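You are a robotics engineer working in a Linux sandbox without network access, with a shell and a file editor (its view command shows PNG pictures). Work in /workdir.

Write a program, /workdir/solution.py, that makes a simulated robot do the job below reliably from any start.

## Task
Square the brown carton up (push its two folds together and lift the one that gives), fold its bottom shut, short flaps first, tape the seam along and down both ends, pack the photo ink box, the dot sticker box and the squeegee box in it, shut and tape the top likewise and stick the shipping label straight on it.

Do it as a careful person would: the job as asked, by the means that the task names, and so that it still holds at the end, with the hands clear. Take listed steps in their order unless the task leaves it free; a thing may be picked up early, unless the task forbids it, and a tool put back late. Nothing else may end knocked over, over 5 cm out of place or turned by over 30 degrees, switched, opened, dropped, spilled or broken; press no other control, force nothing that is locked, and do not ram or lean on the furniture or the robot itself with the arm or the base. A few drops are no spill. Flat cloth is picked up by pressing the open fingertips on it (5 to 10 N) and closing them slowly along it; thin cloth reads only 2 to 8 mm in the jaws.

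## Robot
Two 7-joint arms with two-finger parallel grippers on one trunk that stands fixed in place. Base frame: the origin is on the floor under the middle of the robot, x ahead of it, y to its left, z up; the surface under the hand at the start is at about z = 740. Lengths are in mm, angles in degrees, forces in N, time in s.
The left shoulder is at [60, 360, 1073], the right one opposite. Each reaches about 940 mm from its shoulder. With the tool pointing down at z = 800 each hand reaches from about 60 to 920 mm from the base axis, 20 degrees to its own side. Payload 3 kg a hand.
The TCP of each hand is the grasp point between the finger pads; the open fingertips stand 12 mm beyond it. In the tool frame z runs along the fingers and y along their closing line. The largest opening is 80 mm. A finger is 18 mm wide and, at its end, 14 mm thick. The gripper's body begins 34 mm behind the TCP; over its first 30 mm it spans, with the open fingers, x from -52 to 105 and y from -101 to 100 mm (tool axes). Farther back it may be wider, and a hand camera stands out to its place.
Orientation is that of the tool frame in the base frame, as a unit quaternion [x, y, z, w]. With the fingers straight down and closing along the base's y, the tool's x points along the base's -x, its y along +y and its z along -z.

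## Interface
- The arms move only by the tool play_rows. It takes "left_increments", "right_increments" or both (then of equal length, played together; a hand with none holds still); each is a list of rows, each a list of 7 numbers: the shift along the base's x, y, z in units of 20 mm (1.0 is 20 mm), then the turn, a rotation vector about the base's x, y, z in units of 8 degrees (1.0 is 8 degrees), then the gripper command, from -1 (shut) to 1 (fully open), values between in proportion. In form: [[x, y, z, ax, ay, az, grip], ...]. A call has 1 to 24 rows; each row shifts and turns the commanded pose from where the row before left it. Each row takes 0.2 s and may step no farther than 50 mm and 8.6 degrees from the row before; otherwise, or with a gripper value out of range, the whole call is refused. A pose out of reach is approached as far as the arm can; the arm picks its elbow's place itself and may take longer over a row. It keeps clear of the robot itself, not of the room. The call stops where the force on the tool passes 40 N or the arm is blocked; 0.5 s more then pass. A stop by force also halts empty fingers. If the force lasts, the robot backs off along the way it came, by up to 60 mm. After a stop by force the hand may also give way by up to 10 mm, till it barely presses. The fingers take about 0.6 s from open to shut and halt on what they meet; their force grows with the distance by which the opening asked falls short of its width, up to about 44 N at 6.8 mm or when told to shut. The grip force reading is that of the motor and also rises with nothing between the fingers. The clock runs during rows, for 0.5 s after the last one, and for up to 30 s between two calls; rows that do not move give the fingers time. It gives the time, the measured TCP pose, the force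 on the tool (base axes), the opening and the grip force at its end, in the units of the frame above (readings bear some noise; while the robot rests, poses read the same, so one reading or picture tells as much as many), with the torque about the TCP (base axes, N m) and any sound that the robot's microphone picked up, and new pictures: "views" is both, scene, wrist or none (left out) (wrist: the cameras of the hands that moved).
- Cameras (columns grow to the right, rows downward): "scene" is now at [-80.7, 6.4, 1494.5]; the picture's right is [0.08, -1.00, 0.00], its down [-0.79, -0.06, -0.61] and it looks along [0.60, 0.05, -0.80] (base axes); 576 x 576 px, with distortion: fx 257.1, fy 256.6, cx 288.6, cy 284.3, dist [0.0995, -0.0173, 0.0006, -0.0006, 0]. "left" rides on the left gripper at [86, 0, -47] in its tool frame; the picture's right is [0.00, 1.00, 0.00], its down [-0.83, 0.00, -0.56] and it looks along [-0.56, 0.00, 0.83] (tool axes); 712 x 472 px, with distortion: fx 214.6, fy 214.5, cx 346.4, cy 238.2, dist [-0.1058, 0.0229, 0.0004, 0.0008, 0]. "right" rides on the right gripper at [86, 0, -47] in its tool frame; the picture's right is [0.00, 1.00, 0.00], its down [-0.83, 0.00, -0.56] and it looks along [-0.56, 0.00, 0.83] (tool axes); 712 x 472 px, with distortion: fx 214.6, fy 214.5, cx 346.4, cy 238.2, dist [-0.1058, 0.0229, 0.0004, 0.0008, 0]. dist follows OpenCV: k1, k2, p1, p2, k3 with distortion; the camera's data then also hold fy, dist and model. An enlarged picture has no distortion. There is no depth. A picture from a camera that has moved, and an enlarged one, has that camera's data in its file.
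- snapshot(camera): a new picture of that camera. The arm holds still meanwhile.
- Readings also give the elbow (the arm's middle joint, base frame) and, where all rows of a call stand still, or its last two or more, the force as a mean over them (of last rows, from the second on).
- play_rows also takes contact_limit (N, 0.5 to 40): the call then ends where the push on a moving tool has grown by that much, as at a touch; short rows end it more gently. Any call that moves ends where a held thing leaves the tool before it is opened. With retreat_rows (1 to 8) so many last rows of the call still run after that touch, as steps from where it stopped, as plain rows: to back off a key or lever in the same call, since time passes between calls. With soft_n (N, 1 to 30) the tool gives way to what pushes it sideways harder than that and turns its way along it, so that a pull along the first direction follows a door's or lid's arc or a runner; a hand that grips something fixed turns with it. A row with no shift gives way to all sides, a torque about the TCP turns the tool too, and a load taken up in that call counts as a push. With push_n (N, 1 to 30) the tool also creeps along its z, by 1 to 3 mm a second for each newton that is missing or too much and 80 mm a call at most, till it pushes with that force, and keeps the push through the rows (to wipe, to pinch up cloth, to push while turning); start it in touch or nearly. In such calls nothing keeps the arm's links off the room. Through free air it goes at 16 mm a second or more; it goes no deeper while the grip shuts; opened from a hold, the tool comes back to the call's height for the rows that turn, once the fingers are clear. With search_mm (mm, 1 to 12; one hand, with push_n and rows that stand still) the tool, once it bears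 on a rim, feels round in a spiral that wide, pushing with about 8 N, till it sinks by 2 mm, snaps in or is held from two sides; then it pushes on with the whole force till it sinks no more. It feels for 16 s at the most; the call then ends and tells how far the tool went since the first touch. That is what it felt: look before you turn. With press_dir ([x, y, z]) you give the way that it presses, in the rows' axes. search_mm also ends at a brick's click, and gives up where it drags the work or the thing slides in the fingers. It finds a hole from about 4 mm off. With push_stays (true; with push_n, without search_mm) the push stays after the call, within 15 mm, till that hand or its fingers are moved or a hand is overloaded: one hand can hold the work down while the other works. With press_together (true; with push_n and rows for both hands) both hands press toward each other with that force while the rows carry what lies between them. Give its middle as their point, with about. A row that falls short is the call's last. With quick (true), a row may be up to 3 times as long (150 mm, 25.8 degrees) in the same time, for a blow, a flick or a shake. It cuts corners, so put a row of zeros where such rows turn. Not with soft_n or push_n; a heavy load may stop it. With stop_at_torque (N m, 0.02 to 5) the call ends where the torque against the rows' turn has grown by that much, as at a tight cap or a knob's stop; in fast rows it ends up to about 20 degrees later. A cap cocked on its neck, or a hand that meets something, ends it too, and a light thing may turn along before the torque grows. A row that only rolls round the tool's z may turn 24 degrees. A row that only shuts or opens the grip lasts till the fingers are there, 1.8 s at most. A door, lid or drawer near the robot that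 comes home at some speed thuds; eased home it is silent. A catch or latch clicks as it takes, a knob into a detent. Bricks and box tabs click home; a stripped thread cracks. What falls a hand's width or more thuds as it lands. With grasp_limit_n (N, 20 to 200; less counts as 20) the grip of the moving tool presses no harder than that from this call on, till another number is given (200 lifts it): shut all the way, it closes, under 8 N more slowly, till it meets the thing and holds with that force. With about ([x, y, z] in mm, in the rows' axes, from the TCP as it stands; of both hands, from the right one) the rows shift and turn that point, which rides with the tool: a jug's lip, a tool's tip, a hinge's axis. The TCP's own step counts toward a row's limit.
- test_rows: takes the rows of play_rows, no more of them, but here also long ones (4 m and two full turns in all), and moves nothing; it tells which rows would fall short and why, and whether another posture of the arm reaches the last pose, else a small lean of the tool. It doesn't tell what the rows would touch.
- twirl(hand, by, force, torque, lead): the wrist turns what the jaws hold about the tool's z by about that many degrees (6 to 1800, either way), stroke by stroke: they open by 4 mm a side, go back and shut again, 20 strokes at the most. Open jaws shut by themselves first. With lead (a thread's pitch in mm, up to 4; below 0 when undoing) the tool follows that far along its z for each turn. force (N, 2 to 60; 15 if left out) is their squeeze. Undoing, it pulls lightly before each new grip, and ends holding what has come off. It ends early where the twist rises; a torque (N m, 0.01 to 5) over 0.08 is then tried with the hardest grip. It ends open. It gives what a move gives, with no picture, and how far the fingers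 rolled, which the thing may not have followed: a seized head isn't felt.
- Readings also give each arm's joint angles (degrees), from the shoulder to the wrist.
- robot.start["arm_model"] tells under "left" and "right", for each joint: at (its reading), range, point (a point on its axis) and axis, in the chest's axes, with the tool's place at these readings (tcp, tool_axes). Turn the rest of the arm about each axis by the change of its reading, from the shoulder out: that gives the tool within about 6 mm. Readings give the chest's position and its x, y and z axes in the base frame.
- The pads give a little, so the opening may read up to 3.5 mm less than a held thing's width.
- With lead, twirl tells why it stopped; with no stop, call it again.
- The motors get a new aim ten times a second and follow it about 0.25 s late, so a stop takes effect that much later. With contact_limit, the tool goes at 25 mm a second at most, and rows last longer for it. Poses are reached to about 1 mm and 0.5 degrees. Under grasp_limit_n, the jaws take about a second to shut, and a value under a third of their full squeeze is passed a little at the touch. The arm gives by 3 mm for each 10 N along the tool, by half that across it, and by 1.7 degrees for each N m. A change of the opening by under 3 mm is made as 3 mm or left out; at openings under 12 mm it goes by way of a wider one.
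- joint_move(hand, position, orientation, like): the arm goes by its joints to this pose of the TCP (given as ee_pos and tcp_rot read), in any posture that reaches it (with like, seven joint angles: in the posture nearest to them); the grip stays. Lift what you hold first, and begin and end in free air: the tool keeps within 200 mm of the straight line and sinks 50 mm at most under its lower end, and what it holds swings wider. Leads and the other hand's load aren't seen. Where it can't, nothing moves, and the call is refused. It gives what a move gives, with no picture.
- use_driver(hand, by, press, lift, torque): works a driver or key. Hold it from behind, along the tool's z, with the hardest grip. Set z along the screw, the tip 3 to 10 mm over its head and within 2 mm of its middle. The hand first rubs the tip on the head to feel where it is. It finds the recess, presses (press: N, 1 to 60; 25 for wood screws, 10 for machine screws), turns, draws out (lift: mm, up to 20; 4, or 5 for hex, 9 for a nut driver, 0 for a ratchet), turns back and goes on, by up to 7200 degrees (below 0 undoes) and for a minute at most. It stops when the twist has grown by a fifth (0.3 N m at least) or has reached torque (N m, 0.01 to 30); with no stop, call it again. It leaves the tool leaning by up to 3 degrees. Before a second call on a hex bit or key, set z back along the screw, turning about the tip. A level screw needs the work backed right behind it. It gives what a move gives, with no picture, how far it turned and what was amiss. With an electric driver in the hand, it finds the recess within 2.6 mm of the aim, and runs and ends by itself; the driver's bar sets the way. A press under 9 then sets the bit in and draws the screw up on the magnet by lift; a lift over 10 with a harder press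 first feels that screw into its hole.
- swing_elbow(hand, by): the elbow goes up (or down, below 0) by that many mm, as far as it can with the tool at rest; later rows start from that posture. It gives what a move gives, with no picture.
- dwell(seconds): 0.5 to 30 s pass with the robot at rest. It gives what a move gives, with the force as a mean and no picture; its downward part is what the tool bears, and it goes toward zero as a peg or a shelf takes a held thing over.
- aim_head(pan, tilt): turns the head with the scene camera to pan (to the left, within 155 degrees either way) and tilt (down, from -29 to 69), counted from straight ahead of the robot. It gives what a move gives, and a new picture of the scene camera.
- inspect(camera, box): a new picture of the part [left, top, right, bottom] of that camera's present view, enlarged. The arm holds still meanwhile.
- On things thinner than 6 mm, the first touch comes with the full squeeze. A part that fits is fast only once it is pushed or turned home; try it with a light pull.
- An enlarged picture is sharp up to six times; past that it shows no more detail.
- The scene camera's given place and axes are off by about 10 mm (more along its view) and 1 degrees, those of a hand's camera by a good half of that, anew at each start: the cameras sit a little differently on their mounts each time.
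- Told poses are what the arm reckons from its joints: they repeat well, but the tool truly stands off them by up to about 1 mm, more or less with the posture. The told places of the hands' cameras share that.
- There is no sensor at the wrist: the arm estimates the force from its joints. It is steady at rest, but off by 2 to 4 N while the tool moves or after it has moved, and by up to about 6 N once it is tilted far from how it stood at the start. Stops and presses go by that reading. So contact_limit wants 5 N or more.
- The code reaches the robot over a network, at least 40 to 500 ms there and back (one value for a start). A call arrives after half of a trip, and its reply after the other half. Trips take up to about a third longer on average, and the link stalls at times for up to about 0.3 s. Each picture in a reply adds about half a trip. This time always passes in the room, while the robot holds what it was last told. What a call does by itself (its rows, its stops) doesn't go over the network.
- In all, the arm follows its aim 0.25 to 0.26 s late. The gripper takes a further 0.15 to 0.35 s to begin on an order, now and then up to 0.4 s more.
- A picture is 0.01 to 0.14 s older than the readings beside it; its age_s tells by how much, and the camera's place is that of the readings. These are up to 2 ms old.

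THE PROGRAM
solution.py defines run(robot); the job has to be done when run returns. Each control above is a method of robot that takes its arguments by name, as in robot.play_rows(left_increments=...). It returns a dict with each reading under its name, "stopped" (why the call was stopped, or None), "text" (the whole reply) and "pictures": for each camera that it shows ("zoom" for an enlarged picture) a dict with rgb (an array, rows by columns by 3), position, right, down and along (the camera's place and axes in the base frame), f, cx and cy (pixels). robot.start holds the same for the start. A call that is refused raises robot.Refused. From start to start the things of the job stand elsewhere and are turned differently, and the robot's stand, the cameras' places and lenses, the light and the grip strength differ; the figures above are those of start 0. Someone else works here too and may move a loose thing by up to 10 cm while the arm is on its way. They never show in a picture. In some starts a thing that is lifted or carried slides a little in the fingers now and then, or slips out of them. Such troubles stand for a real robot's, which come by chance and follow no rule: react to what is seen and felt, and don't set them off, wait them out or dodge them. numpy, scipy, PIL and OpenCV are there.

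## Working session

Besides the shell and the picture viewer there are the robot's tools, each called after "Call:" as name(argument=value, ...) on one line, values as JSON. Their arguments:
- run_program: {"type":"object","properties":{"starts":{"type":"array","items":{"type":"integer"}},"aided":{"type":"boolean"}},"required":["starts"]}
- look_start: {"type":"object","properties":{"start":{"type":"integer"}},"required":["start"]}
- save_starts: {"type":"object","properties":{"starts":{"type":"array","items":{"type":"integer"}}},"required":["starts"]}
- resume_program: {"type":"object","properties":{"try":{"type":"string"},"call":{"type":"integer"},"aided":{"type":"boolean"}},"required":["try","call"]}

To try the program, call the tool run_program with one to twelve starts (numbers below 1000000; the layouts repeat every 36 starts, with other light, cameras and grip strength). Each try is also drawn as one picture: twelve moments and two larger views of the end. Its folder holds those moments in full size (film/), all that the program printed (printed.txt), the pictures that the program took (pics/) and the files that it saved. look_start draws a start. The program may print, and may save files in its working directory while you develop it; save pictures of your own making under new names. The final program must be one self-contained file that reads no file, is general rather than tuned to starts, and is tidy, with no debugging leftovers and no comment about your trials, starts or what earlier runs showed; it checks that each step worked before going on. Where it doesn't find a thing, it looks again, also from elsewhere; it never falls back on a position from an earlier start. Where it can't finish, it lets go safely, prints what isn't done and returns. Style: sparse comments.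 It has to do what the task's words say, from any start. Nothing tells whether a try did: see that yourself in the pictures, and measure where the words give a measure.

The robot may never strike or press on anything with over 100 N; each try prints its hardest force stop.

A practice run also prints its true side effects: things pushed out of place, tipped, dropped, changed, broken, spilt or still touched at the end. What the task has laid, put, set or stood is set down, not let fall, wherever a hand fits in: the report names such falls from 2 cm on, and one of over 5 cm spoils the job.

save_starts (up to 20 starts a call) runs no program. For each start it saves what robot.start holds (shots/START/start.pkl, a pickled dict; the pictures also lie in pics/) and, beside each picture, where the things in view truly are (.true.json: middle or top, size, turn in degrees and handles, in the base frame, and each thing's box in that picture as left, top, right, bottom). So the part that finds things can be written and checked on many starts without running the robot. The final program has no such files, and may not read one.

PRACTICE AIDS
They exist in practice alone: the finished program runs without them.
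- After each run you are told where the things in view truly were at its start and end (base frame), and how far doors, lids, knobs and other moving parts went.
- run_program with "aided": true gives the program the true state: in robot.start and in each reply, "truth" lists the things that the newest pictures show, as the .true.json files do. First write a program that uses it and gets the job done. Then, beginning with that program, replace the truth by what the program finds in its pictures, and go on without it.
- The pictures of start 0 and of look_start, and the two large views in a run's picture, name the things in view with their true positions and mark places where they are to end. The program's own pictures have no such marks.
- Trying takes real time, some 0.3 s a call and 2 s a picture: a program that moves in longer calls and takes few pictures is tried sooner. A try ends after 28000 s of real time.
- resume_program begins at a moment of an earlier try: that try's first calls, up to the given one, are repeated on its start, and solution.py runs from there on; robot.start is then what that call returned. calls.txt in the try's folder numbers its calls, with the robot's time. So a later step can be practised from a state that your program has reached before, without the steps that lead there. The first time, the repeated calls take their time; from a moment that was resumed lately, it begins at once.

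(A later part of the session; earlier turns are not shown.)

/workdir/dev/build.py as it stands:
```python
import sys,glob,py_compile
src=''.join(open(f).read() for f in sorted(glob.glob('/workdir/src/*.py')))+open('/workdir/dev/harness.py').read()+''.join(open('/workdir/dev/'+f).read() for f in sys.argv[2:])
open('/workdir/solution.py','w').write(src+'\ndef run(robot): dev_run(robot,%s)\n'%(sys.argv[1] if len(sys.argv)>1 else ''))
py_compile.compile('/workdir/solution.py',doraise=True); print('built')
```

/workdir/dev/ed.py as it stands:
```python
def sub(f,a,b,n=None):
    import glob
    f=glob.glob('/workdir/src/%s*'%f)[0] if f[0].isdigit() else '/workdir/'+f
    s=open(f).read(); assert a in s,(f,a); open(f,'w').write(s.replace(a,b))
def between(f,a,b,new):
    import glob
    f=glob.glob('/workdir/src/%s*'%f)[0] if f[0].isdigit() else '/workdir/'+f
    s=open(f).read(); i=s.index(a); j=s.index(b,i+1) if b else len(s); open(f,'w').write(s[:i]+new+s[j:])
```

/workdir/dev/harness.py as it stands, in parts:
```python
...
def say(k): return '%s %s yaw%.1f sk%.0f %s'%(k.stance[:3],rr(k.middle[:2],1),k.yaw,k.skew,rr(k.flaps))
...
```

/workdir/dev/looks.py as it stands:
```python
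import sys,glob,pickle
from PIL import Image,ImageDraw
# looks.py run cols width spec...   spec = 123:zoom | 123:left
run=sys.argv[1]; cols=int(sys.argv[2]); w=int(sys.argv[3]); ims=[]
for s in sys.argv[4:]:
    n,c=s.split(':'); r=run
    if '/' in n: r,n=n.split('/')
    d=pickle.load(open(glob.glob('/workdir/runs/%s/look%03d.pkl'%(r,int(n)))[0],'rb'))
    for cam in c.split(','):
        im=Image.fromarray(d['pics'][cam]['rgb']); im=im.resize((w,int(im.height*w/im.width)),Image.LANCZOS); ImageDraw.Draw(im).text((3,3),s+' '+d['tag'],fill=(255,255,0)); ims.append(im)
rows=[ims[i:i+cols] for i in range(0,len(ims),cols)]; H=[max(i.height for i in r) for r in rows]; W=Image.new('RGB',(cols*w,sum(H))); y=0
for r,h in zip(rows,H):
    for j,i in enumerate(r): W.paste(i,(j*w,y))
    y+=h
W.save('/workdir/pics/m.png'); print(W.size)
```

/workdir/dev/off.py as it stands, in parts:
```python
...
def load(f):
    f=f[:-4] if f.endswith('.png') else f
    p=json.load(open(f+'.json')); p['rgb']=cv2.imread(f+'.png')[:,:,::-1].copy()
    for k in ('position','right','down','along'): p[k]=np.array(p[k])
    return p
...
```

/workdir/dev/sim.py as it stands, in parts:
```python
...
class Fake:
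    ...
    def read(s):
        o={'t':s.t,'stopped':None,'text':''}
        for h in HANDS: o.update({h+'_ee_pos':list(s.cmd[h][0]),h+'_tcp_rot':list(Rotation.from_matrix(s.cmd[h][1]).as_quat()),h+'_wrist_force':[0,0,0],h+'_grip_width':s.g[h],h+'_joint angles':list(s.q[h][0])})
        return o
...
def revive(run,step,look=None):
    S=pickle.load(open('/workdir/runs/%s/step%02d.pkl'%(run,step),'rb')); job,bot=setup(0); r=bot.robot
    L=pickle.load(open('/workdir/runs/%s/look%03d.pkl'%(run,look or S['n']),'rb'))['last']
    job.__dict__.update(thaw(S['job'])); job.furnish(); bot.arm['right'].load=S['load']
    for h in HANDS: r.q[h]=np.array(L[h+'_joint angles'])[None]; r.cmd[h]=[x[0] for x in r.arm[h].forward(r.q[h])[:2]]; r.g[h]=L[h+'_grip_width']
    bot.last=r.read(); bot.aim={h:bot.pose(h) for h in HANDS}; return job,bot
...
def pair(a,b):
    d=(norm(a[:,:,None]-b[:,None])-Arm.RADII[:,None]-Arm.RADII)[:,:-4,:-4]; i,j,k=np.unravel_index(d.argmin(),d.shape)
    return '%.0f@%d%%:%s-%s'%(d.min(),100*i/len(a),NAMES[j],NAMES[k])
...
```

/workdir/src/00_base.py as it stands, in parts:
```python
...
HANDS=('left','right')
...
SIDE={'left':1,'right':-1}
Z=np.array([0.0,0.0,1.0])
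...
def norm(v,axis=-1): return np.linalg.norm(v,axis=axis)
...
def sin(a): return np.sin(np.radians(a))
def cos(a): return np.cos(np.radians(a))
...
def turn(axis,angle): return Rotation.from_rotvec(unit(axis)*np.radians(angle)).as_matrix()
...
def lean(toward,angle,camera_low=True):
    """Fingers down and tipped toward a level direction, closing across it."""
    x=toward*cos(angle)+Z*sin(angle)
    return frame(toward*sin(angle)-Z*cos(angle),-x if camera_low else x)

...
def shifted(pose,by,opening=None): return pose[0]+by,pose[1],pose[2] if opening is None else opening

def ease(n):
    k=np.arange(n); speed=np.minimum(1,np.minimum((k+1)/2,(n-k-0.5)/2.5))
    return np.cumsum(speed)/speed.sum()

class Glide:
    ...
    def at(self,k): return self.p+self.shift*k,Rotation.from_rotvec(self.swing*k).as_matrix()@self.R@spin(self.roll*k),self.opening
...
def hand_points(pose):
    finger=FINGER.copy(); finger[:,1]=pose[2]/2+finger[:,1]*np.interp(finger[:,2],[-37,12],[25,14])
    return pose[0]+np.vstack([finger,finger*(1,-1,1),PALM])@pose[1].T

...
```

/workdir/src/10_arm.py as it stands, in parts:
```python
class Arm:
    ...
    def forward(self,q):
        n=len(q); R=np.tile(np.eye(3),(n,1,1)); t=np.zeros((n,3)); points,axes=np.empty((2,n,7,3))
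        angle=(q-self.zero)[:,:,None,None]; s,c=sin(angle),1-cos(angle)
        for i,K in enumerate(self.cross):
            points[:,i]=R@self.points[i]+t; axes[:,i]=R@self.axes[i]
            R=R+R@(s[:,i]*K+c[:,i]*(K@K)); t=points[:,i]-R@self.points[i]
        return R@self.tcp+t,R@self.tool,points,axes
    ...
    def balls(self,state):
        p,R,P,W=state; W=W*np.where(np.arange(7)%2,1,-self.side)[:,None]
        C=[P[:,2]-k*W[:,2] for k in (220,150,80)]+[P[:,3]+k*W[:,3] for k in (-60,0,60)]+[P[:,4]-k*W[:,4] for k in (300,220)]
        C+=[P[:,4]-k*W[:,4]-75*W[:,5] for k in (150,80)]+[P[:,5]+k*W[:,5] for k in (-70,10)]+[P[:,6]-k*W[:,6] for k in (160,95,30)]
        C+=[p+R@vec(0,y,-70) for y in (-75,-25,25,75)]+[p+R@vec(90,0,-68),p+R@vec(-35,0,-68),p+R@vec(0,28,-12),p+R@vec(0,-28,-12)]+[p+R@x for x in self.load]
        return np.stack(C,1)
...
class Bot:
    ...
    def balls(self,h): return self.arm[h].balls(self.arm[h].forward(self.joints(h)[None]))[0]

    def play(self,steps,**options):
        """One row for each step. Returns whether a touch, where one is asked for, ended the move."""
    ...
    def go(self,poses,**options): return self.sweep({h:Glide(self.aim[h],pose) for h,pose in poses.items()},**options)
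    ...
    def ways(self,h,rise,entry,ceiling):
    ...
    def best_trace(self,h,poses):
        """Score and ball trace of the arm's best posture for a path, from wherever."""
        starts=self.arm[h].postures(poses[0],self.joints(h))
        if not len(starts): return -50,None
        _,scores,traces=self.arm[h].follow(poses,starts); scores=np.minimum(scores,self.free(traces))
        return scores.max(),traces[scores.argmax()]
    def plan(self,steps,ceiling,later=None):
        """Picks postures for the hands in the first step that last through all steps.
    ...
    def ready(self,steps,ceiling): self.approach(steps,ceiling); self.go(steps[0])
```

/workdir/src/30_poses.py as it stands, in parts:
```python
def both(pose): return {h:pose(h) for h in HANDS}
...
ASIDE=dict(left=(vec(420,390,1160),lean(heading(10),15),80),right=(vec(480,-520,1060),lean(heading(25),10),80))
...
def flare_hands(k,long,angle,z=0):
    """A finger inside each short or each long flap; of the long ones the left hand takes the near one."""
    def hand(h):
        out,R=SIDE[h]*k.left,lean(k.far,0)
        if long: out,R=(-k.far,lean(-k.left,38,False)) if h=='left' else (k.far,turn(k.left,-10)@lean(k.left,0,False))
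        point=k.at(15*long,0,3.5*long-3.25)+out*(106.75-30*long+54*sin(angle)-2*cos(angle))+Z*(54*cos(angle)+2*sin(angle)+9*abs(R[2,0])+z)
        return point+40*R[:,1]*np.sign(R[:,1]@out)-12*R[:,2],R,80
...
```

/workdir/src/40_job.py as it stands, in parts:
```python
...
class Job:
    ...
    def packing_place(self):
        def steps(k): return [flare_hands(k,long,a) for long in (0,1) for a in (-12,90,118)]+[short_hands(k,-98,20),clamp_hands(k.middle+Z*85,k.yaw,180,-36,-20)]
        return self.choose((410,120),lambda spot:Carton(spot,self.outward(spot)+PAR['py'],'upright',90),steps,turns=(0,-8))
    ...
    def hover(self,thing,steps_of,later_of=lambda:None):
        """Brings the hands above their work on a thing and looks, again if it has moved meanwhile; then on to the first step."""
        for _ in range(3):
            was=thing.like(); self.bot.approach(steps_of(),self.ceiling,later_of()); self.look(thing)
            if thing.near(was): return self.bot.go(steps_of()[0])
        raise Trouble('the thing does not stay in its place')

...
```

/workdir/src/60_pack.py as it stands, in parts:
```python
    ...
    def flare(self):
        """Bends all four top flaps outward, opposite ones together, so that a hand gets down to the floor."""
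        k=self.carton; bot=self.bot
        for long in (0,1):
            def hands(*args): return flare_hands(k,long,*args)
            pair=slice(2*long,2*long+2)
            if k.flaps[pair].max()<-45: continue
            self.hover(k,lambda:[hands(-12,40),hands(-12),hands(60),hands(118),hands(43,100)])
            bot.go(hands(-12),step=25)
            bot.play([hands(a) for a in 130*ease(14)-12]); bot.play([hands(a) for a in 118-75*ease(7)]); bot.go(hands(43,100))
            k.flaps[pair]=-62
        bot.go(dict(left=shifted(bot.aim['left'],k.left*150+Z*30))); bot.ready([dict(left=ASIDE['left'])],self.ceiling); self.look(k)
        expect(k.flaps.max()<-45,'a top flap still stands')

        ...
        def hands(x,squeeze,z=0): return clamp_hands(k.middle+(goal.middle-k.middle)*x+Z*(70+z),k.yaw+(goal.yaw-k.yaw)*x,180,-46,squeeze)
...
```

```bash
cd /workdir && for s in 12 18 20 31; do tail -9 runs/067_start$s/dev.txt | cut -c1-330; echo; done
```

```text
261 play t467 flare:715 l[420, 390, 1160] e[0.0, -0.5, 0.3] F[1, 0, -1] M[-0.03, 0.04, 0.1] w80.1 q[40, -56, -33, 148, -35, 72, 35] r[481, -520, 1060] e[1.2, 0.3, -0.3] F[1, 1, 1] M[-0.16, 0.15, 0.03] w79.9 q[-56, -23, 32, 142, 24, 53, -65]  
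   plan 3 ('right', 'left') l:j23 r:j21
262 join t472 flare:715 r[723, -229, 991] e[0.2, -0.1, 0.1] F[0, -1, 0] M[0.12, -0.1, 0.17] w79.9 q[1, 22, 11, 104, -2, 45, 75]  
263 join t476 flare:715 l[404, 257, 1134] e[0.4, 0.0, -0.1] F[0, -1, -2] M[0.01, -0.01, -0.08] w80.1 q[38, -23, -5, 133, -28, 95, -71]  
263 joint_move REFUSED it found no way there; nothing moved
264 join t478 flare:715 l[541, -56, 1042] e[-0.2, -0.8, -0.2] F[0, 1, -1] M[-0.16, 0.04, -0.15] w80.1 q[29, 15, 20, 106, -40, 60, -117]  
264 joint_move REFUSED it found no way there; nothing moved
264 joint_move REFUSED it found no way there; nothing moved
   carton upr [639.5, -288.5] yaw-64.0 sk93 [-62, -61, 0, 1] | moved [0, 0] -1 tilt 90

207 join t338 flare:715 r[480, -520, 1060] e[-0.1, -0.1, 0.3] F[1, 0, 0] M[0.05, 0.03, 0.04] w80.0 q[-34, -20, 10, 143, 14, 51, -57]  
   plan 1 ('right', 'left') l:j22 r:g21
208 play t342 flare:715 r[687, -119, 990] e[-0.1, -0.1, -0.4] F[-1, -2, 0] M[0.01, -0.06, 0.0] w80.0 q[-7, 24, 31, 104, -13, 46, 80]  
209 join t345 flare:715 l[391, 319, 1115] e[0.2, 0.2, -0.5] F[2, 1, -1] M[-0.29, 0.47, 0.02] w79.8 q[32, -28, -4, 142, -36, 92, -59]  
209 joint_move REFUSED it found no way there; nothing moved
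210 join t347 flare:715 l[550, 44, 1036] e[-0.2, -0.3, 0.3] F[3, 3, -2] M[-0.45, 0.19, -0.04] w79.8 q[26, 6, 16, 121, -51, 57, -97]  
210 joint_move REFUSED it found no way there; nothing moved
210 joint_move REFUSED it found no way there; nothing moved
   carton upr [616.0, -192.5] yaw-53.0 sk93 [-62, -60, 0, 1] | moved [0, 0] -1 tilt 90

   plan 3 ('left', 'right') l:g21 r:j21
234 play t398 flare:715 l[537, -270, 988] e[7.5, 54.5, 2.8] F[-1, 1, 2] M[0.16, -0.13, 0.11] w80.0 q[35, 39, 22, 86, -11, 31, -109]  
235 play t401 flare:715 l[530, -326, 984] e[-0.1, -1.5, -0.6] F[0, 1, 2] M[0.1, -0.24, -0.06] w80.0 q[29, 49, 34, 80, -35, 22, -172]  
235 joint_move REFUSED it found no way there; nothing moved
236 join t404 flare:715 r[723, -358, 990] e[-0.2, -0.3, 0.5] F[-1, -1, 1] M[0.03, -0.23, 0.01] w80.0 q[17, 23, -20, 102, 12, 52, 13]  
236 joint_move REFUSED it found no way there; nothing moved
237 join t405 flare:715 r[724, -302, 990] e[0.2, 0.0, -0.0] F[0, 0, 1] M[0.01, -0.2, -0.08] w80.0 q[19, 22, -16, 104, 10, 49, 41]  
237 joint_move REFUSED it found no way there; nothing moved
   carton upr [633.0, -300.5] yaw-66.0 sk93 [-63, -61, 0, 1] | moved [0, 1] -1 tilt 90

   plan 3 ('right', 'left') l:j23 r:g17
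241 play t406 flare:715 r[724, -229, 990] e[1.1, 0.0, -0.5] F[-1, 1, 0] M[-0.25, -0.18, -0.24] w79.9 q[-17, 25, 31, 103, -14, 46, 82]  
242 join t409 flare:715 l[404, 257, 1135] e[0.0, 0.3, -0.3] F[0, 1, 0] M[-0.04, 0.2, -0.06] w79.7 q[38, -23, -5, 133, -29, 95, -71]  
242 joint_move REFUSED it found no way there; nothing moved
243 join t411 flare:715 l[541, -56, 1042] e[0.2, -0.4, 0.0] F[-1, -1, 0] M[0.33, 0.05, 0.0] w79.7 q[29, 15, 20, 107, -40, 60, -116]  
243 joint_move REFUSED it found no way there; nothing moved
244 join t413 flare:715 l[537, -211, 991] e[-0.1, -0.7, 0.1] F[2, 0, 1] M[0.23, 0.28, -0.18] w79.7 q[25, 34, 32, 93, -46, 43, -139]  
244 joint_move REFUSED it found no way there; nothing moved
   carton upr [639.5, -287.5] yaw-64.0 sk93 [-62, -61, 0, 1] | moved [0, 1] -1 tilt 90
```

```bash
cd /workdir && python3 - <<'E'
exec(open('dev/ed.py').read())
sub('60',"""            self.hover(k,lambda:[hands(-12,40),hands(-12),hands(60),hands(118),hands(43,100)])
            bot.go(hands(-12),step=25)""","""            def entry(): return dict(hands(-12,40),left=shifted(hands(-12,40)['left'],k.left*70*long))
            self.hover(k,lambda:[entry(),hands(-12,40),hands(-12),hands(60),hands(118),hands(43,100)])
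            bot.go(hands(-12,40)); bot.go(hands(-12),step=25)""")
E
python3 - <<'E'
import pickle,glob
for r in ['064_start5','067_start12']:
    print(r,[ (f[-7:-4],pickle.load(open(f,'rb'))['tag'].replace("carton ['","c:").replace("']","").replace("block ['","b:").replace("gun ['","g:")) for f in sorted(glob.glob('/workdir/runs/%s/look*.pkl'%r))])
E
python3 dev/build.py "" && ls shots | wc -l
```

```text
064_start5 [('007', 'aside'), ('008', 'aside gun'), ('011', 'survey'), ('014', 'survey'), ('019', 'survey'), ('022', 'survey'), ('028', 'c:drag'), ('035', 'c:drag'), ('040', 'b:rake'), ('048', 'b:rake'), ('053', 'c:open_up'), ('064', 'c:open_up'), ('070', 'c:stand'), ('081', 'c:stand'), ('087', 'c:square'), ('100', 'c:square'), ('105', 'c:fold_short'), ('111', 'c:fold_short'), ('118', 'c:fold_long'), ('126', 'c:fold_long'), ('131', 'c:fold_long'), ('138', 'c:fold_long'), ('140', 'g:take_gun'), ('143', 'g:take_gun'), ('154', 'held gun'), ('188', 'c:check_tape'), ('193', 'c:flip'), ('205', 'c:flip'), ('211', 'c:flare'), ('222', 'c:flare'), ('234', 'c:flare'), ('239', 'b:pack'), ('244', 'b:pick'), ('254', 'c:pack'), ('262', 'packed'), ('267', 'b:pack'), ('272', 'b:pick'), ('282', 'c:pack'), ('290', 'packed'), ('295', 'b:pack'), ('299', 'b:pick'), ('309', 'c:pack'), ('317', 'packed'), ('321', 'c:fold_short'), ('327', 'c:fold_short'), ('332', 'c:slide'), ('341', 'c:slide'), ('347', 'c:fold_long'), ('355', 'c:fold_long'), ('360', 'c:fold_long'), ('367', 'c:fold_long'), ('369', 'g:take_gun'), ('372', 'g:take_gun'), ('381', 'held gun'), ('413', 'c:check_tape'), ('415', 'g:return_gun'), ('418', 'b:label'), ('423', 'b:label'), ('435', 'c:label'), ('438', 'label'), ('466', 'c:label'), ('469', 'label')]
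067_start12 [('006', 'aside'), ('007', 'aside gun'), ('010', 'survey'), ('013', 'survey'), ('018', 'survey'), ('021', 'survey'), ('027', 'c:drag'), ('034', 'c:drag'), ('043', 'b:pick'), ('058', 'b:restage'), ('064', 'b:pick'), ('079', 'b:restage'), ('083', 'c:open_up'), ('095', 'c:open_up'), ('102', 'c:stand'), ('113', 'c:stand'), ('118', 'c:square'), ('131', 'c:square'), ('136', 'c:fold_short'), ('142', 'c:fold_short'), ('149', 'c:fold_long'), ('157', 'c:fold_long'), ('162', 'c:fold_long'), ('169', 'c:fold_long'), ('171', 'g:take_gun'), ('174', 'g:move_gun'), ('182', 'g:move_gun'), ('186', 'g:take_gun'), ('198', 'held gun'), ('231', 'c:check_tape'), ('237', 'c:flip'), ('249', 'c:flip'), ('255', 'c:flare'), ('267', 'carton []')]
built
40
```

Call:
run_program(starts=[48,56,67,10], aided=true)

```text
start 48: the program ran to its end; ended at 423 s after 270 calls; force stops 0; side effects: none; picture: runs/068_start48/film.png
truly, at the start (base frame, mm): brown carton middle [642.0, -204.0, 742.0], turned -61.0 degrees; photo ink box middle [452.0, -116.0, 761.0], turned 68.0 degrees; brown carton inside top [603.0, -225.0, 819.0], turned -61.0 degrees; dot sticker box middle [507.0, -3.0, 759.0], turned -69.0 degrees; squeegee box middle [777.0, -19.0, 752.0], turned -43.0 degrees; shipping label middle [610.0, 59.0, 815.0], turned -53.0 degrees; label feeder middle [631.0, 74.0, 777.0], turned -53.0 degrees; brown carton front bottom flap middle [564.0, -246.0, 742.0], turned to -0.0 degrees (shut 90.0, open 0.0); brown carton back bottom flap middle [636.0, -378.0, 751.0], turned to 0.0 degrees (shut 90.0, open 0.0); brown carton left bottom flap middle [553.0, -218.0, 748.0], turned to 0.0 degrees (shut 90.0, open 0.0); brown carton left wall middle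 [628.0, -177.0, 748.0], turned to 2.0 degrees (shut 90.0, open 0.0); brown carton back wall middle [714.0, -335.0, 751.0], turned to 178.0 degrees (shut 90.0, open 0.0); brown carton left top flap middle [703.0, -137.0, 748.0], turned to 0.0 degrees (shut 90.0, open 0.0); light switch rocker middle [943.0, 236.0, 1193.0], turned to 7.0 degrees (shut -7.0, open 7.0); carton leaflet middle [965.0, 49.0, 873.0], turned -47.0 degrees; brown carton front top flap middle [720.0, -161.0, 742.0], turned to -0.0 degrees (shut 90.0, open 0.0)
truly, at the end (base frame, mm): brown carton middle [707.0, -251.0, 792.0], turned -64.0 degrees; photo ink box middle [423.0, -101.0, 761.0], turned 29.0 degrees; brown carton inside top [638.0, -285.0, 748.0], turned -64.0 degrees; dot sticker box middle [507.0, -3.0, 759.0], turned -69.0 degrees; squeegee box middle [780.0, -27.0, 752.0], turned -176.0 degrees; shipping label middle [610.0, 59.0, 815.0], turned -53.0 degrees; brown carton front top flap middle [707.0, -251.0, 881.0], turned to 0.0 degrees (shut 90.0, open 0.0); brown carton back top flap middle [573.0, -324.0, 881.0], turned to 1.3 degrees (shut 90.0, open 0.0); brown carton back wall middle [572.0, -324.0, 792.0], turned to 92.6 degrees (shut 90.0, open 0.0); brown carton left top flap middle [576.0, -162.0, 857.0], turned to -61.9 degrees (shut 90.0, open 0.0); brown carton left wall middle [592.0, -192.0, 792.0], turned to 87.4 degrees (shut 90.0, open 0.0); brown carton right top flap middle [702.0, -413.0, 858.0], turned to -60.4 degrees (shut 90.0, open 0.0); brown carton back bottom flap middle [606.0, -308.0, 742.0], turned to 90.1 degrees (shut 90.0, open 0.0); brown carton front bottom flap middle [673.0, -268.0, 742.0], turned to 90.2 degrees (shut 90.0, open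 0.0); brown carton right wall middle [686.0, -384.0, 792.0], turned to 87.4 degrees (shut 90.0, open 0.0); brown carton left bottom flap middle [611.0, -225.0, 746.0], turned to 89.9 degrees (shut 90.0, open 0.0)
truly, parts that move: brown carton front bottom flap turns from 90 (shut) to 0 (open) degrees: -0 at the start, -2.9 to 90.3 on the way, 90.2 at the end; brown carton back bottom flap turns from 90 (shut) to 0 (open) degrees: 0 at the start, -1.8 to 90.3 on the way, 90.1 at the end; brown carton left bottom flap turns from 90 (shut) to 0 (open) degrees: 0 at the start, -4.3 to 123.6 on the way, 89.9 at the end; brown carton left wall turns from 90 (shut) to 0 (open) degrees: 2 at the start, 2 to 134.1 on the way, 87.4 at the end; brown carton back wall turns from 90 (shut) to 0 (open) degrees: 178 at the start, 45.9 to 178 on the way, 92.6 at the end; brown carton left top flap turns from 90 (shut) to 0 (open) degrees: 0 at the start, -121.3 to 0.1 on the way, -61.9 at the end; light switch rocker turns from -7 (shut) to 7 (open) degrees: 7 at the start, 7 to 7 on the way, 7 at the end; brown carton front top flap turns from 90 (shut) to 0 (open) degrees: -0 at the start, -0.5 to 1.7 on the way, 0 at the end
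ABORT 12 flare Trouble('row 3 (row 3: the arm would meet the other arm; short by 5.0 mm and 0.0 degrees)') [('flare', 717), ('go', 212), ('sweep', 211), ('play', 206)]
last step 12 t 422.9 real 758

start 56: the program ran to its end; ended at 759 s after 506 calls; force stops 0; side effects: none; picture: runs/068_start56/film.png
truly, at the start (base frame, mm): brown carton middle [622.0, -246.0, 742.0], turned -43.0 degrees; photo ink box middle [447.0, -147.0, 761.0], turned 131.0 degrees; brown carton inside top [592.0, -278.0, 818.0], turned -43.0 degrees; dot sticker box middle [570.0, -47.0, 759.0], turned 140.0 degrees; squeegee box middle [825.0, -72.0, 752.0], turned -166.0 degrees; shipping label middle [620.0, 45.0, 815.0], turned -39.0 degrees; label feeder middle [637.0, 65.0, 777.0], turned -39.0 degrees; brown carton left bottom flap middle [542.0, -287.0, 748.0], turned to 0.0 degrees (shut 90.0, open 0.0); brown carton front bottom flap middle [561.0, -310.0, 742.0], turned to 0.0 degrees (shut 90.0, open 0.0); brown carton left top flap middle [659.0, -163.0, 748.0], turned to 0.0 degrees (shut 90.0, open 0.0); brown carton left wall middle [600.0, -225.0, 748.0], turned to 2.0 degrees (shut 90.0, open 0.0); brown carton front top flap middle [683.0, -181.0, 742.0], turned to 0.0 degrees (shut 90.0, open 0.0); brown carton back bottom flap middle [670.0, -413.0, 751.0], turned to 0.0 degrees (shut 90.0, open 0.0); brown carton back wall middle [731.0, -349.0, 751.0], turned to 178.0 degrees (shut 90.0, open 0.0)
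truly, at the end (base frame, mm): brown carton middle [677.0, -152.0, 792.0], turned -62.0 degrees; shipping label middle [583.0, -212.0, 845.0], turned -153.0 degrees; brown carton right top flap middle [641.0, -252.0, 839.0], turned to 89.9 degrees (shut 90.0, open 0.0); brown carton back top flap middle [578.0, -212.0, 843.0], turned to 90.2 degrees (shut 90.0, open 0.0); brown carton front top flap middle [643.0, -170.0, 843.0], turned to 90.2 degrees (shut 90.0, open 0.0); brown carton left top flap middle [580.0, -129.0, 839.0], turned to 89.9 degrees (shut 90.0, open 0.0); brown carton right wall middle [661.0, -286.0, 792.0], turned to 87.4 degrees (shut 90.0, open 0.0); brown carton left wall middle [561.0, -96.0, 792.0], turned to 87.4 degrees (shut 90.0, open 0.0); brown carton back wall middle [544.0, -230.0, 792.0], turned to 92.6 degrees (shut 90.0, open 0.0); label feeder middle [637.0, 65.0, 777.0], turned -39.0 degrees
truly, parts that move: brown carton left bottom flap turns from 90 (shut) to 0 (open) degrees: 0 at the start, -3.6 to 123.6 on the way, 89.7 at the end; brown carton front bottom flap turns from 90 (shut) to 0 (open) degrees: 0 at the start, -2.1 to 90.3 on the way, 90 at the end; brown carton left top flap turns from 90 (shut) to 0 (open) degrees: 0 at the start, -121.2 to 122.8 on the way, 89.9 at the end; brown carton left wall turns from 90 (shut) to 0 (open) degrees: 2 at the start, 2 to 132.7 on the way, 87.4 at the end; brown carton front top flap turns from 90 (shut) to 0 (open) degrees: 0 at the start, -121.3 to 90.3 on the way, 90.2 at the end; brown carton back bottom flap turns from 90 (shut) to 0 (open) degrees: 0 at the start, -1.9 to 90.3 on the way, 90 at the end; brown carton back wall turns from 90 (shut) to 0 (open)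 degrees: 178 at the start, 47.3 to 178 on the way, 92.6 at the end; door lever turns from 0 (shut) to 40 (open) degrees: -0 at the start, -0 to -0 on the way, -0 at the end
last step 22 t 757.4 real 1438

start 67: the program ran to its end; ended at 443 s after 253 calls; force stops 0; side effects: none; picture: runs/068_start67/film.png
truly, at the start (base frame, mm): brown carton middle [639.0, -196.0, 742.0], turned -53.0 degrees; photo ink box middle [411.0, -91.0, 761.0], turned -116.0 degrees; brown carton inside top [603.0, -223.0, 818.0], turned -53.0 degrees; dot sticker box middle [568.0, 0.0, 759.0], turned 3.0 degrees; squeegee box middle [860.0, -94.0, 752.0], turned 19.0 degrees; shipping label middle [621.0, 95.0, 815.0], turned -52.0 degrees; label feeder middle [642.0, 111.0, 777.0], turned -52.0 degrees; brown carton front bottom flap middle [568.0, -250.0, 742.0], turned to 0.0 degrees (shut 90.0, open 0.0); brown carton back bottom flap middle [659.0, -369.0, 751.0], turned to 0.0 degrees (shut 90.0, open 0.0); brown carton left bottom flap middle [553.0, -224.0, 748.0], turned to 0.0 degrees (shut 90.0, open 0.0); brown carton back wall middle [730.0, -315.0, 751.0], turned to 178.0 degrees (shut 90.0, open 0.0); brown carton left wall middle [621.0, -172.0, 748.0], turned to 2.0 degrees (shut 90.0, open 0.0); brown carton left top flap middle [688.0, -121.0, 748.0], turned to 0.0 degrees (shut 90.0, open 0.0); brown carton front top flap middle [709.0, -142.0, 742.0], turned to 0.0 degrees (shut 90.0, open 0.0); brown carton back top flap middle [800.0, -261.0, 751.0], turned to 0.0 degrees (shut 90.0, open 0.0)
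truly, at the end (base frame, mm): brown carton middle [707.0, -252.0, 792.0], turned -64.0 degrees; photo ink box middle [411.0, -91.0, 761.0], turned -116.0 degrees; brown carton inside top [638.0, -286.0, 748.0], turned -64.0 degrees; dot sticker box middle [568.0, 0.0, 759.0], turned 3.0 degrees; squeegee box middle [834.0, -87.0, 752.0], turned 29.0 degrees; shipping label middle [621.0, 95.0, 815.0], turned -52.0 degrees; brown carton front top flap middle [707.0, -252.0, 881.0], turned to 0.2 degrees (shut 90.0, open 0.0); brown carton back top flap middle [572.0, -325.0, 881.0], turned to 1.3 degrees (shut 90.0, open 0.0); brown carton back wall middle [572.0, -325.0, 792.0], turned to 92.6 degrees (shut 90.0, open 0.0); brown carton left top flap middle [576.0, -163.0, 857.0], turned to -62.2 degrees (shut 90.0, open 0.0); brown carton left wall middle [592.0, -193.0, 792.0], turned to 87.4 degrees (shut 90.0, open 0.0); brown carton right top flap middle [702.0, -414.0, 858.0], turned to -60.8 degrees (shut 90.0, open 0.0); brown carton back bottom flap middle [606.0, -309.0, 742.0], turned to 90.1 degrees (shut 90.0, open 0.0); brown carton front bottom flap middle [672.0, -269.0, 742.0], turned to 90.2 degrees (shut 90.0, open 0.0); brown carton right wall middle [686.0, -385.0, 792.0], turned to 87.4 degrees (shut 90.0, open 0.0); brown carton left bottom flap middle [610.0, -226.0, 746.0], turned to 89.9 degrees (shut 90.0, open 0.0)
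truly, parts that move: brown carton front bottom flap turns from 90 (shut) to 0 (open) degrees: 0 at the start, -3.4 to 90.3 on the way, 90.2 at the end; brown carton back bottom flap turns from 90 (shut) to 0 (open) degrees: 0 at the start, -1.8 to 90.3 on the way, 90.1 at the end; brown carton left bottom flap turns from 90 (shut) to 0 (open) degrees: 0 at the start, -3.5 to 123.2 on the way, 89.9 at the end; brown carton back wall turns from 90 (shut) to 0 (open) degrees: 178 at the start, 46.6 to 178 on the way, 92.6 at the end; brown carton left wall turns from 90 (shut) to 0 (open) degrees: 2 at the start, 2 to 133.4 on the way, 87.4 at the end; brown carton left top flap turns from 90 (shut) to 0 (open) degrees: 0 at the start, -121.1 to 0 on the way, -62.2 at the end; brown carton front top flap turns from 90 (shut) to 0 (open) degrees: 0 at the start, -0.6 to 2 on the way, 0.2 at the end; brown carton back top flap turns from 90 (shut) to 0 (open) degrees: 0 at the start, -0.8 to 3.2 on the way, 1.3 at the end
ABORT 12 flare Trouble('row 3 (row 3: the arm would meet the other arm; short by 8.0 mm and 0.0 degrees)') [('flare', 717), ('go', 212), ('sweep', 211), ('play', 206)]
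last step 12 t 441.6 real 753

start 10: the program ran to its end; ended at 460 s after 241 calls; force stops 0; side effects: none; picture: runs/068_start10/film.png
truly, at the start (base frame, mm): brown carton middle [589.0, -86.0, 742.0], turned -34.0 degrees; photo ink box middle [396.0, 7.0, 761.0], turned -3.0 degrees; brown carton inside top [564.0, -123.0, 818.0], turned -34.0 degrees; dot sticker box middle [491.0, 92.0, 759.0], turned -148.0 degrees; squeegee box middle [697.0, 97.0, 752.0], turned -144.0 degrees; shipping label middle [625.0, 223.0, 815.0], turned -39.0 degrees; label feeder middle [642.0, 243.0, 777.0], turned -39.0 degrees; brown carton left top flap middle [611.0, 1.0, 748.0], turned to 0.0 degrees (shut 90.0, open 0.0); brown carton front top flap middle [638.0, -12.0, 742.0], turned to 0.0 degrees (shut 90.0, open 0.0); brown carton left bottom flap middle [517.0, -140.0, 748.0], turned to 0.0 degrees (shut 90.0, open 0.0); brown carton front bottom flap middle [540.0, -160.0, 742.0], turned to 0.0 degrees (shut 90.0, open 0.0); brown carton left wall middle [564.0, -69.0, 748.0], turned to 2.0 degrees (shut 90.0, open 0.0); brown carton back bottom flap middle [665.0, -243.0, 751.0], turned to 0.0 degrees (shut 90.0, open 0.0); carton leaflet middle [950.0, 137.0, 873.0], turned -45.0 degrees; brown carton back wall middle [714.0, -169.0, 751.0], turned to 178.0 degrees (shut 90.0, open 0.0); light switch rocker middle [908.0, 342.0, 1193.0], turned to 7.0 degrees (shut -7.0, open 7.0)
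truly, at the end (base frame, mm): brown carton middle [675.0, -141.0, 792.0], turned -53.0 degrees; photo ink box middle [396.0, 7.0, 761.0], turned -3.0 degrees; brown carton inside top [613.0, -188.0, 748.0], turned -53.0 degrees; dot sticker box middle [491.0, 92.0, 759.0], turned -148.0 degrees; squeegee box middle [699.0, 92.0, 752.0], turned -116.0 degrees; shipping label middle [625.0, 223.0, 815.0], turned -39.0 degrees; brown carton front top flap middle [675.0, -141.0, 881.0], turned to -0.3 degrees (shut 90.0, open 0.0); brown carton back top flap middle [557.0, -239.0, 881.0], turned to 1.3 degrees (shut 90.0, open 0.0); brown carton back wall middle [556.0, -239.0, 792.0], turned to 92.6 degrees (shut 90.0, open 0.0); brown carton left top flap middle [529.0, -79.0, 856.0], turned to -63.8 degrees (shut 90.0, open 0.0); brown carton left wall middle [551.0, -105.0, 792.0], turned to 87.4 degrees (shut 90.0, open 0.0); brown carton right top flap middle [701.0, -301.0, 858.0], turned to -61.0 degrees (shut 90.0, open 0.0); brown carton back bottom flap middle [587.0, -216.0, 742.0], turned to 90.1 degrees (shut 90.0, open 0.0); brown carton front bottom flap middle [644.0, -164.0, 742.0], turned to 90.2 degrees (shut 90.0, open 0.0); brown carton right wall middle [680.0, -275.0, 792.0], turned to 87.4 degrees (shut 90.0, open 0.0); brown carton left bottom flap middle [575.0, -135.0, 746.0], turned to 89.9 degrees (shut 90.0, open 0.0)
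truly, parts that move: brown carton left top flap turns from 90 (shut) to 0 (open) degrees: 0 at the start, -122.5 to 0 on the way, -63.8 at the end; brown carton front top flap turns from 90 (shut) to 0 (open) degrees: 0 at the start, -0.3 to 1.7 on the way, -0.3 at the end; brown carton left bottom flap turns from 90 (shut) to 0 (open) degrees: 0 at the start, -3.7 to 123.1 on the way, 89.9 at the end; brown carton front bottom flap turns from 90 (shut) to 0 (open) degrees: 0 at the start, -3.5 to 90.3 on the way, 90.2 at the end; brown carton left wall turns from 90 (shut) to 0 (open) degrees: 2 at the start, 2 to 133.4 on the way, 87.4 at the end; brown carton back bottom flap turns from 90 (shut) to 0 (open) degrees: 0 at the start, -1.8 to 90.3 on the way, 90.1 at the end; brown carton back wall turns from 90 (shut) to 0 (open) degrees: 178 at the start, 46.6 to 178 on the way, 92.6 at the end; light switch rocker turns from -7 (shut) to 7 (open) degrees: 7 at the start, 7 to 7 on the way, 7 at the end
ABORT 12 flare Trouble('row 3 (row 3: the arm would meet the other arm; short by 4.0 mm and 0.0 degrees)') [('flare', 717), ('go', 212), ('sweep', 211), ('play', 206)]
last step 12 t 457.6 real 748
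```

```bash
cd /workdir && python3 dev/looks.py 067_start12 3 520 6:zoom 7:zoom 10:left 13:left 18:right 21:right
```

```text
(1560, 864)
```

```bash
cd /workdir && export OMP_NUM_THREADS=1 OPENBLAS_NUM_THREADS=1 && python3 - <<'E'
exec(open('dev/ed.py').read())
sub('30',"""        if long: out,R=(-k.far,lean(-k.left,38,False)) if h=='left' else (k.far,turn(k.left,-10)@lean(k.left,0,False))
        point=k.at(15*long,0,3.5*long-3.25)""","""        early=np.interp(angle,[-12,35],[1,0])*long
        if long: out,R=(-k.far,lean(-k.left,38,False)) if h=='left' else (k.far,turn(k.left,-10-6*early)@lean(k.left,0,False))
        point=k.at(15*long+12*early*SIDE[h],0,3.5*long-3.25)""")
LIB=1; exec(open('/workdir/dev/sim.py').read())
job,bot=revive('068_start48',11)
k=job.carton; print(say(k))
for a in (-12,0,10,20,35,60):
    P=flare_hands(k,1,a); T=[bot.best_trace(h,[P[h]]) for h in HANDS]
    A,B=[hand_points(P[h]) for h in HANDS]
    print(a,T[0][0],T[1][0],pair(T[0][1],T[1][1]),norm(A[::3,None]-B[::3]).min())
E
```

```text
upr [640.0, -288.5] yaw-63.0 sk93 [0, 0, 0, 1]
-12 24.999999999999986 24.999999999999993 -3@0%:cam-l6 19.239646044406715
0 24.999999999999986 24.999999999999986 33@0%:cam-l6 19.180553912244687
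10 24.999999999999986 25.0 28@0%:l7-l5 31.027254732445837
20 24.99999999999998 24.99999999999999 7@0%:l7-l5 49.11373893066914
35 24.99999999999998 24.99999999999999 43@0%:l7-l5 76.78332371353135
60 24.999999999999986 25.0 13@0%:l7-l5 108.80810213985264
```

View /workdir/pics/m.png

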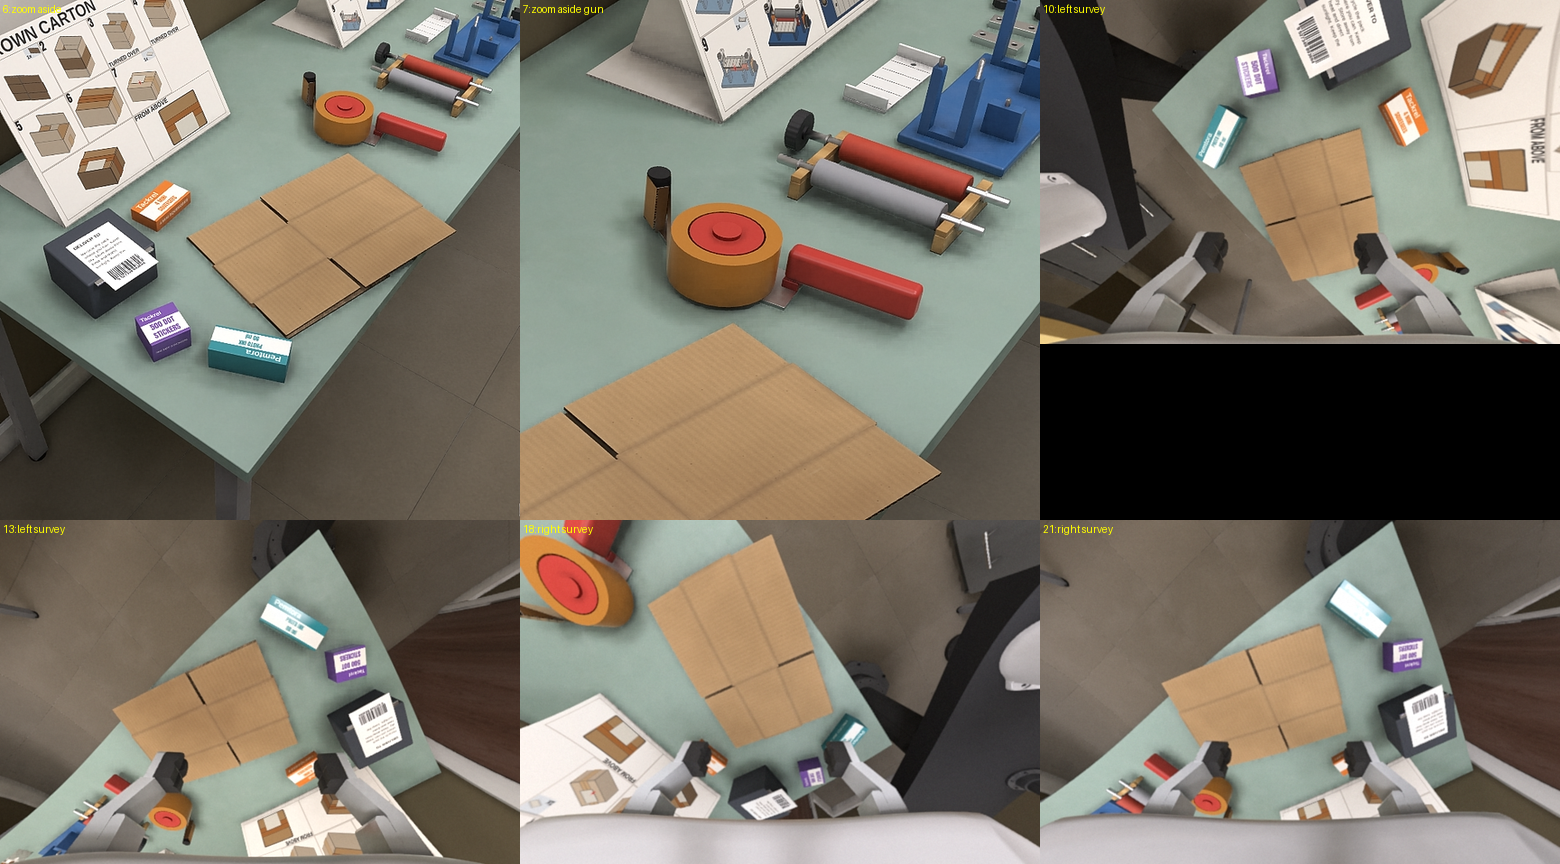

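```bash
cd /workdir && export OMP_NUM_THREADS=1 OPENBLAS_NUM_THREADS=1 && tail -5 runs/068_start48/dev.txt | cut -c1-300; python3 - <<'E'
LIB=1; exec(open('/workdir/dev/sim.py').read())
for run in ('068_start48','068_start67','068_start10'):
    job,bot=revive(run,11); r=bot.robot
    k=job.carton
    for a in (-12,0):
        P=flare_hands(k,1,a); A,B=[hand_points(P[h]) for h in HANDS]; d=norm(A[:,None]-B); i,j=np.unravel_index(d.argmin(),d.shape)
        print(a,d.min(),(A[i]-P['left'][0])@P['left'][1],(B[j]-P['right'][0])@P['right'][1])
    pr=r.play_rows
    def p2(**kw):
        x=pr(**kw); print('  ',pair(bot.balls('left')[None] if 0 else r.arm['left'].balls(r.arm['left'].forward(r.q['left'])),r.arm['right'].balls(r.arm['right'].forward(r.q['right']))),end=''); return x
    r.play_rows=p2; job.flare(); print()
E
```

```text
262 play t420 flare:716 r[724, -229, 990] e[0.4, 0.3, -0.4] F[-2, 1, 0] M[-0.07, -0.04, 0.01] w80.0 q[-14, 24, 27, 103, -11, 46, 81]  
   carton upr [639.5, -287.5] yaw-64.0 sk93 [-62, -60, 0, 1] | moved [0, 1] -1 tilt 90
266 play t422 flare:716 l[508, -249, 952] e[2.1, 0.9, -0.3] F[0, 0, 2] M[0.04, 0.03, 0.03] w79.8 q[27, 37, 27, 103, -31, 7, -170] r[724, -230, 956] e[0.0, -0.1, -0.2] F[-1, 1, 1] M[0.0, -0.13, 0.03] w80.0 q[-13, 27, 26, 105, -13, 42, 82]  
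267 play t423 flare:717 l[536, -307, 952] e[-0.8, 6.1, -0.9] F[2, 0, 2] M[0.02, 0.21, 0.01] w79.8 q[32, 47, 26, 85, -29, 15, -174] r[723, -230, 956] e[-0.2, -0.6, -0.4] F[-2, 1, 1] M[-0.06, 0.16, -0.2] w80.0 q[-13, 27, 26, 105, -13, 42, 82]  
   carton upr [639.5, -287.5] yaw-64.0 sk93 [-62, -60, 0, 1] | moved [0, 0] 0 tilt 90
-12 15.684965017011459 [  21. -101.  -35.] [ 21.  -89.1 -56.7]
0 14.704343849495705 [  21. -101.  -35.] [  21.  -101.   -67.5]
   276@0%:l6-l4   65@0%:h-h   65@0%:h-h   65@0%:h-h   65@0%:h-h   189@0%:h-h   162@0%:h-h   162@0%:h-h   66@0%:h-l6   30@0%:cam-l6   28@0%:cam-l6   20@0%:cam-l6   21@0%:cam-l6   99@0%:l7-l5   82@0%:l7-l5   52@0%:l7-l5   102@0%:cam-l5   439@0%:l5b-l4
-12 15.684965017011459 [  21. -101.  -35.] [ 21.  -89.1 -56.7]
0 14.704343849495691 [  21. -101.  -35.] [  21.  -101.   -67.5]
   260@0%:l6-l4   65@0%:h-h   65@0%:h-h   65@0%:h-h   65@0%:h-h   189@0%:h-h   162@0%:h-h   162@0%:h-h   167@0%:h-h   157@0%:cam-l6   30@0%:cam-l6   27@0%:cam-l6   14@0%:cam-l6   15@0%:cam-l6   91@0%:l7-l5   73@0%:l7-l5   43@0%:l7-l5   97@0%:cam-l5   424@0%:l5b-l4
-12 15.684965017011512 [  21. -101.  -35.] [ 21.  -89.1 -56.7]
0 14.704343849495658 [  21. -101.  -35.] [  21.  -101.   -67.5]
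   282@0%:cam-cam   65@0%:h-h   65@0%:h-h   65@0%:h-h   65@0%:h-h   189@0%:h-h   162@0%:h-h   162@0%:h-h   68@0%:h-l6   31@0%:cam-l6   29@0%:cam-l6   20@0%:cam-l6   19@0%:cam-l6   105@0%:l7-l5   89@0%:l7-l5   59@0%:l7-l5   105@0%:cam-l5   399@0%:h-cam
```

```bash
cd /workdir && export OMP_NUM_THREADS=1 OPENBLAS_NUM_THREADS=1 && python3 - <<'E'
exec(open('dev/ed.py').read())
sub('30',"early=np.interp(angle,[-12,35],[1,0])*long","early=np.interp(angle,[-8,35],[1,0])*long")
sub('30',"-10-6*early","-10-9*early"); sub('30',"12*early*SIDE[h]","14*early*SIDE[h]")
between('60',"            def entry()","            k.flaps[pair]","""            def entry(): return dict(hands(-8,40),left=shifted(hands(-8,40)['left'],k.left*60*long))
            self.hover(k,lambda:[entry(),hands(-8,40),hands(-8),hands(60),hands(118),hands(43,100)])
            bot.go(hands(-8,40)); bot.go(hands(-8),step=25)
            bot.play([hands(a) for a in 126*ease(14)-8]); bot.play([hands(a) for a in 118-75*ease(7)]); bot.go(hands(43,100))
""")
sub('40',"for a in (-12,90,118)","for a in (-8,90,118)")
LIB=1; exec(open('/workdir/dev/sim.py').read())
for run in ('068_start48','068_start67','068_start10','068_start56'):
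    job,bot=revive(run,11); r=bot.robot
    pr=r.play_rows
    def p2(**kw):
        x=pr(**kw); print('  ',pair(r.arm['left'].balls(r.arm['left'].forward(r.q['left'])),r.arm['right'].balls(r.arm['right'].forward(r.q['right']))),end=''); return x
    r.play_rows=p2; job.flare(); print(r.gap)
E
```

```text
   276@0%:l6-l4   73@0%:h-h   73@0%:h-h   73@0%:h-h   73@0%:h-h   189@0%:h-h   162@0%:h-h   162@0%:h-h   60@0%:h-l6   23@0%:cam-l6   20@0%:cam-l6   14@0%:cam-l6   15@0%:cam-l6   98@0%:l7-l5   81@0%:l7-l5   51@0%:l7-l5   101@0%:cam-l5   438@0%:l5b-l414.13852778725041
   260@0%:l6-l4   73@0%:h-h   73@0%:h-h   73@0%:h-h   73@0%:h-h   189@0%:h-h   162@0%:h-h   162@0%:h-hTraceback (most recent call last):
  File "<stdin>", line 16, in <module>
  File "all", line 717, in flare
  File "all", line 527, in hover
  File "all", line 324, in approach
  File "all", line 291, in enter
Trouble: no posture fits the move
```

```bash
cd /workdir && export OMP_NUM_THREADS=1 OPENBLAS_NUM_THREADS=1 && cat > /tmp/f.py <<'E'
LIB=1; exec(open('/workdir/dev/sim.py').read())
def fh(k,angle,z,ll,lr,rl,rr_,sh,cam):
    def hand(h):
        early=np.interp(angle,[-8,35],[1,0])
        out,R=(-k.far,turn(k.left,lr*early)@lean(-k.left,ll,False)) if h=='left' else (k.far,turn(k.left,-10-rr_*early)@lean(k.left,rl,cam))
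        point=k.at(15+sh*early*SIDE[h],0,0.25)+out*(76.75+54*sin(angle)-2*cos(angle))+Z*(54*cos(angle)+2*sin(angle)+9*abs(R[2,0])+z)
        return point+40*R[:,1]*np.sign(R[:,1]@out)-12*R[:,2],R,80
    return both(hand)
J=[revive(run,11) for run in ('068_start48','068_start67','068_start10','068_start56')]
for job,bot in J: bot.ready([ASIDE],1000)
k=J[0][0].carton; print(turn(k.left,-10)@Z@k.far)
for par in [(38,0,0,0,0,False),(38,0,0,0,12,False),(38,0,0,-8,12,False),(38,8,0,0,12,False),(38,-8,0,0,12,False),(30,0,10,0,12,False),(38,0,10,0,12,False),(45,0,0,0,12,False),(38,0,0,0,12,True),(38,0,12,0,12,True)]:
    o=[]
    for job,bot in J:
        k=job.carton; st=[fh(k,a,z,*par) for a,z in ((-8,40),(-8,0),(20,0),(60,0),(118,0),(43,100))]
        p=bot.plan(st,job.ceiling); A,B=[hand_points(st[1][h]) for h in HANDS]
        o.append('%.0f(%.0f,%.0f) %s'%(p.score,p.ways['left'].score,p.ways['right'].score,pair(p.ways['left'].trace,p.ways['right'].trace)))
    print(par,'%.0f'%norm(A[:,None]-B).min(),*o)
E
python3 /tmp/f.py
```

```text
-0.17364817766693036
(38, 0, 0, 0, 0, False) 3 7(22,21) 20@15%:h-h 7(22,17) 20@15%:h-h 4(22,21) 20@15%:h-h 7(22,19) 20@15%:h-h
(38, 0, 0, 0, 12, False) 16 19(23,21) 38@15%:h-h 17(23,17) 38@15%:h-h 7(22,21) 38@15%:h-h 19(20,21) 38@15%:h-h
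(38, 0, 0, -8, 12, False) 19 13(13,15) 45@15%:h-h 13(13,17) 45@15%:h-h 20(22,21) 45@15%:h-h 20(23,22) 43@92%:l7-l5
(38, 8, 0, 0, 12, False) 16 14(22,21) 31@23%:cam-l6 12(22,17) 29@23%:cam-l6 13(20,21) 30@0%:cam-l6 14(22,21) 31@23%:cam-l6
(38, -8, 0, 0, 12, False) 18 13(23,20) 44@21%:h-h 10(23,17) 44@21%:h-h 12(23,21) 44@21%:h-h 14(23,21) 34@92%:l7-l5
(30, 0, 10, 0, 12, False) 20 16(19,16) 42@15%:h-h 15(20,18) 42@92%:l7-l5 18(23,18) 42@7%:h-h 20(23,21) 40@92%:l7-l5
(38, 0, 10, 0, 12, False) 26 13(13,16) 48@23%:cam-l6 18(23,18) 50@23%:cam-l6 16(22,18) 47@23%:cam-l6 20(23,21) 45@23%:cam-l6
(45, 0, 0, 0, 12, False) 22 15(22,20) 41@7%:cam-l6 12(22,17) 41@23%:cam-l6 10(14,21) 27@23%:cam-l6 15(22,19) 34@23%:cam-l6
(38, 0, 0, 0, 12, True) 16 19(23,21) 38@15%:h-h 19(23,21) 38@15%:h-h 13(22,21) 38@15%:h-h 19(20,21) 38@15%:h-h
(38, 0, 12, 0, 12, True) 28 20(23,21) 50@23%:cam-l6 20(23,21) 52@7%:cam-l6 18(22,21) 49@23%:cam-l6 20(23,21) 40@23%:cam-l6
```

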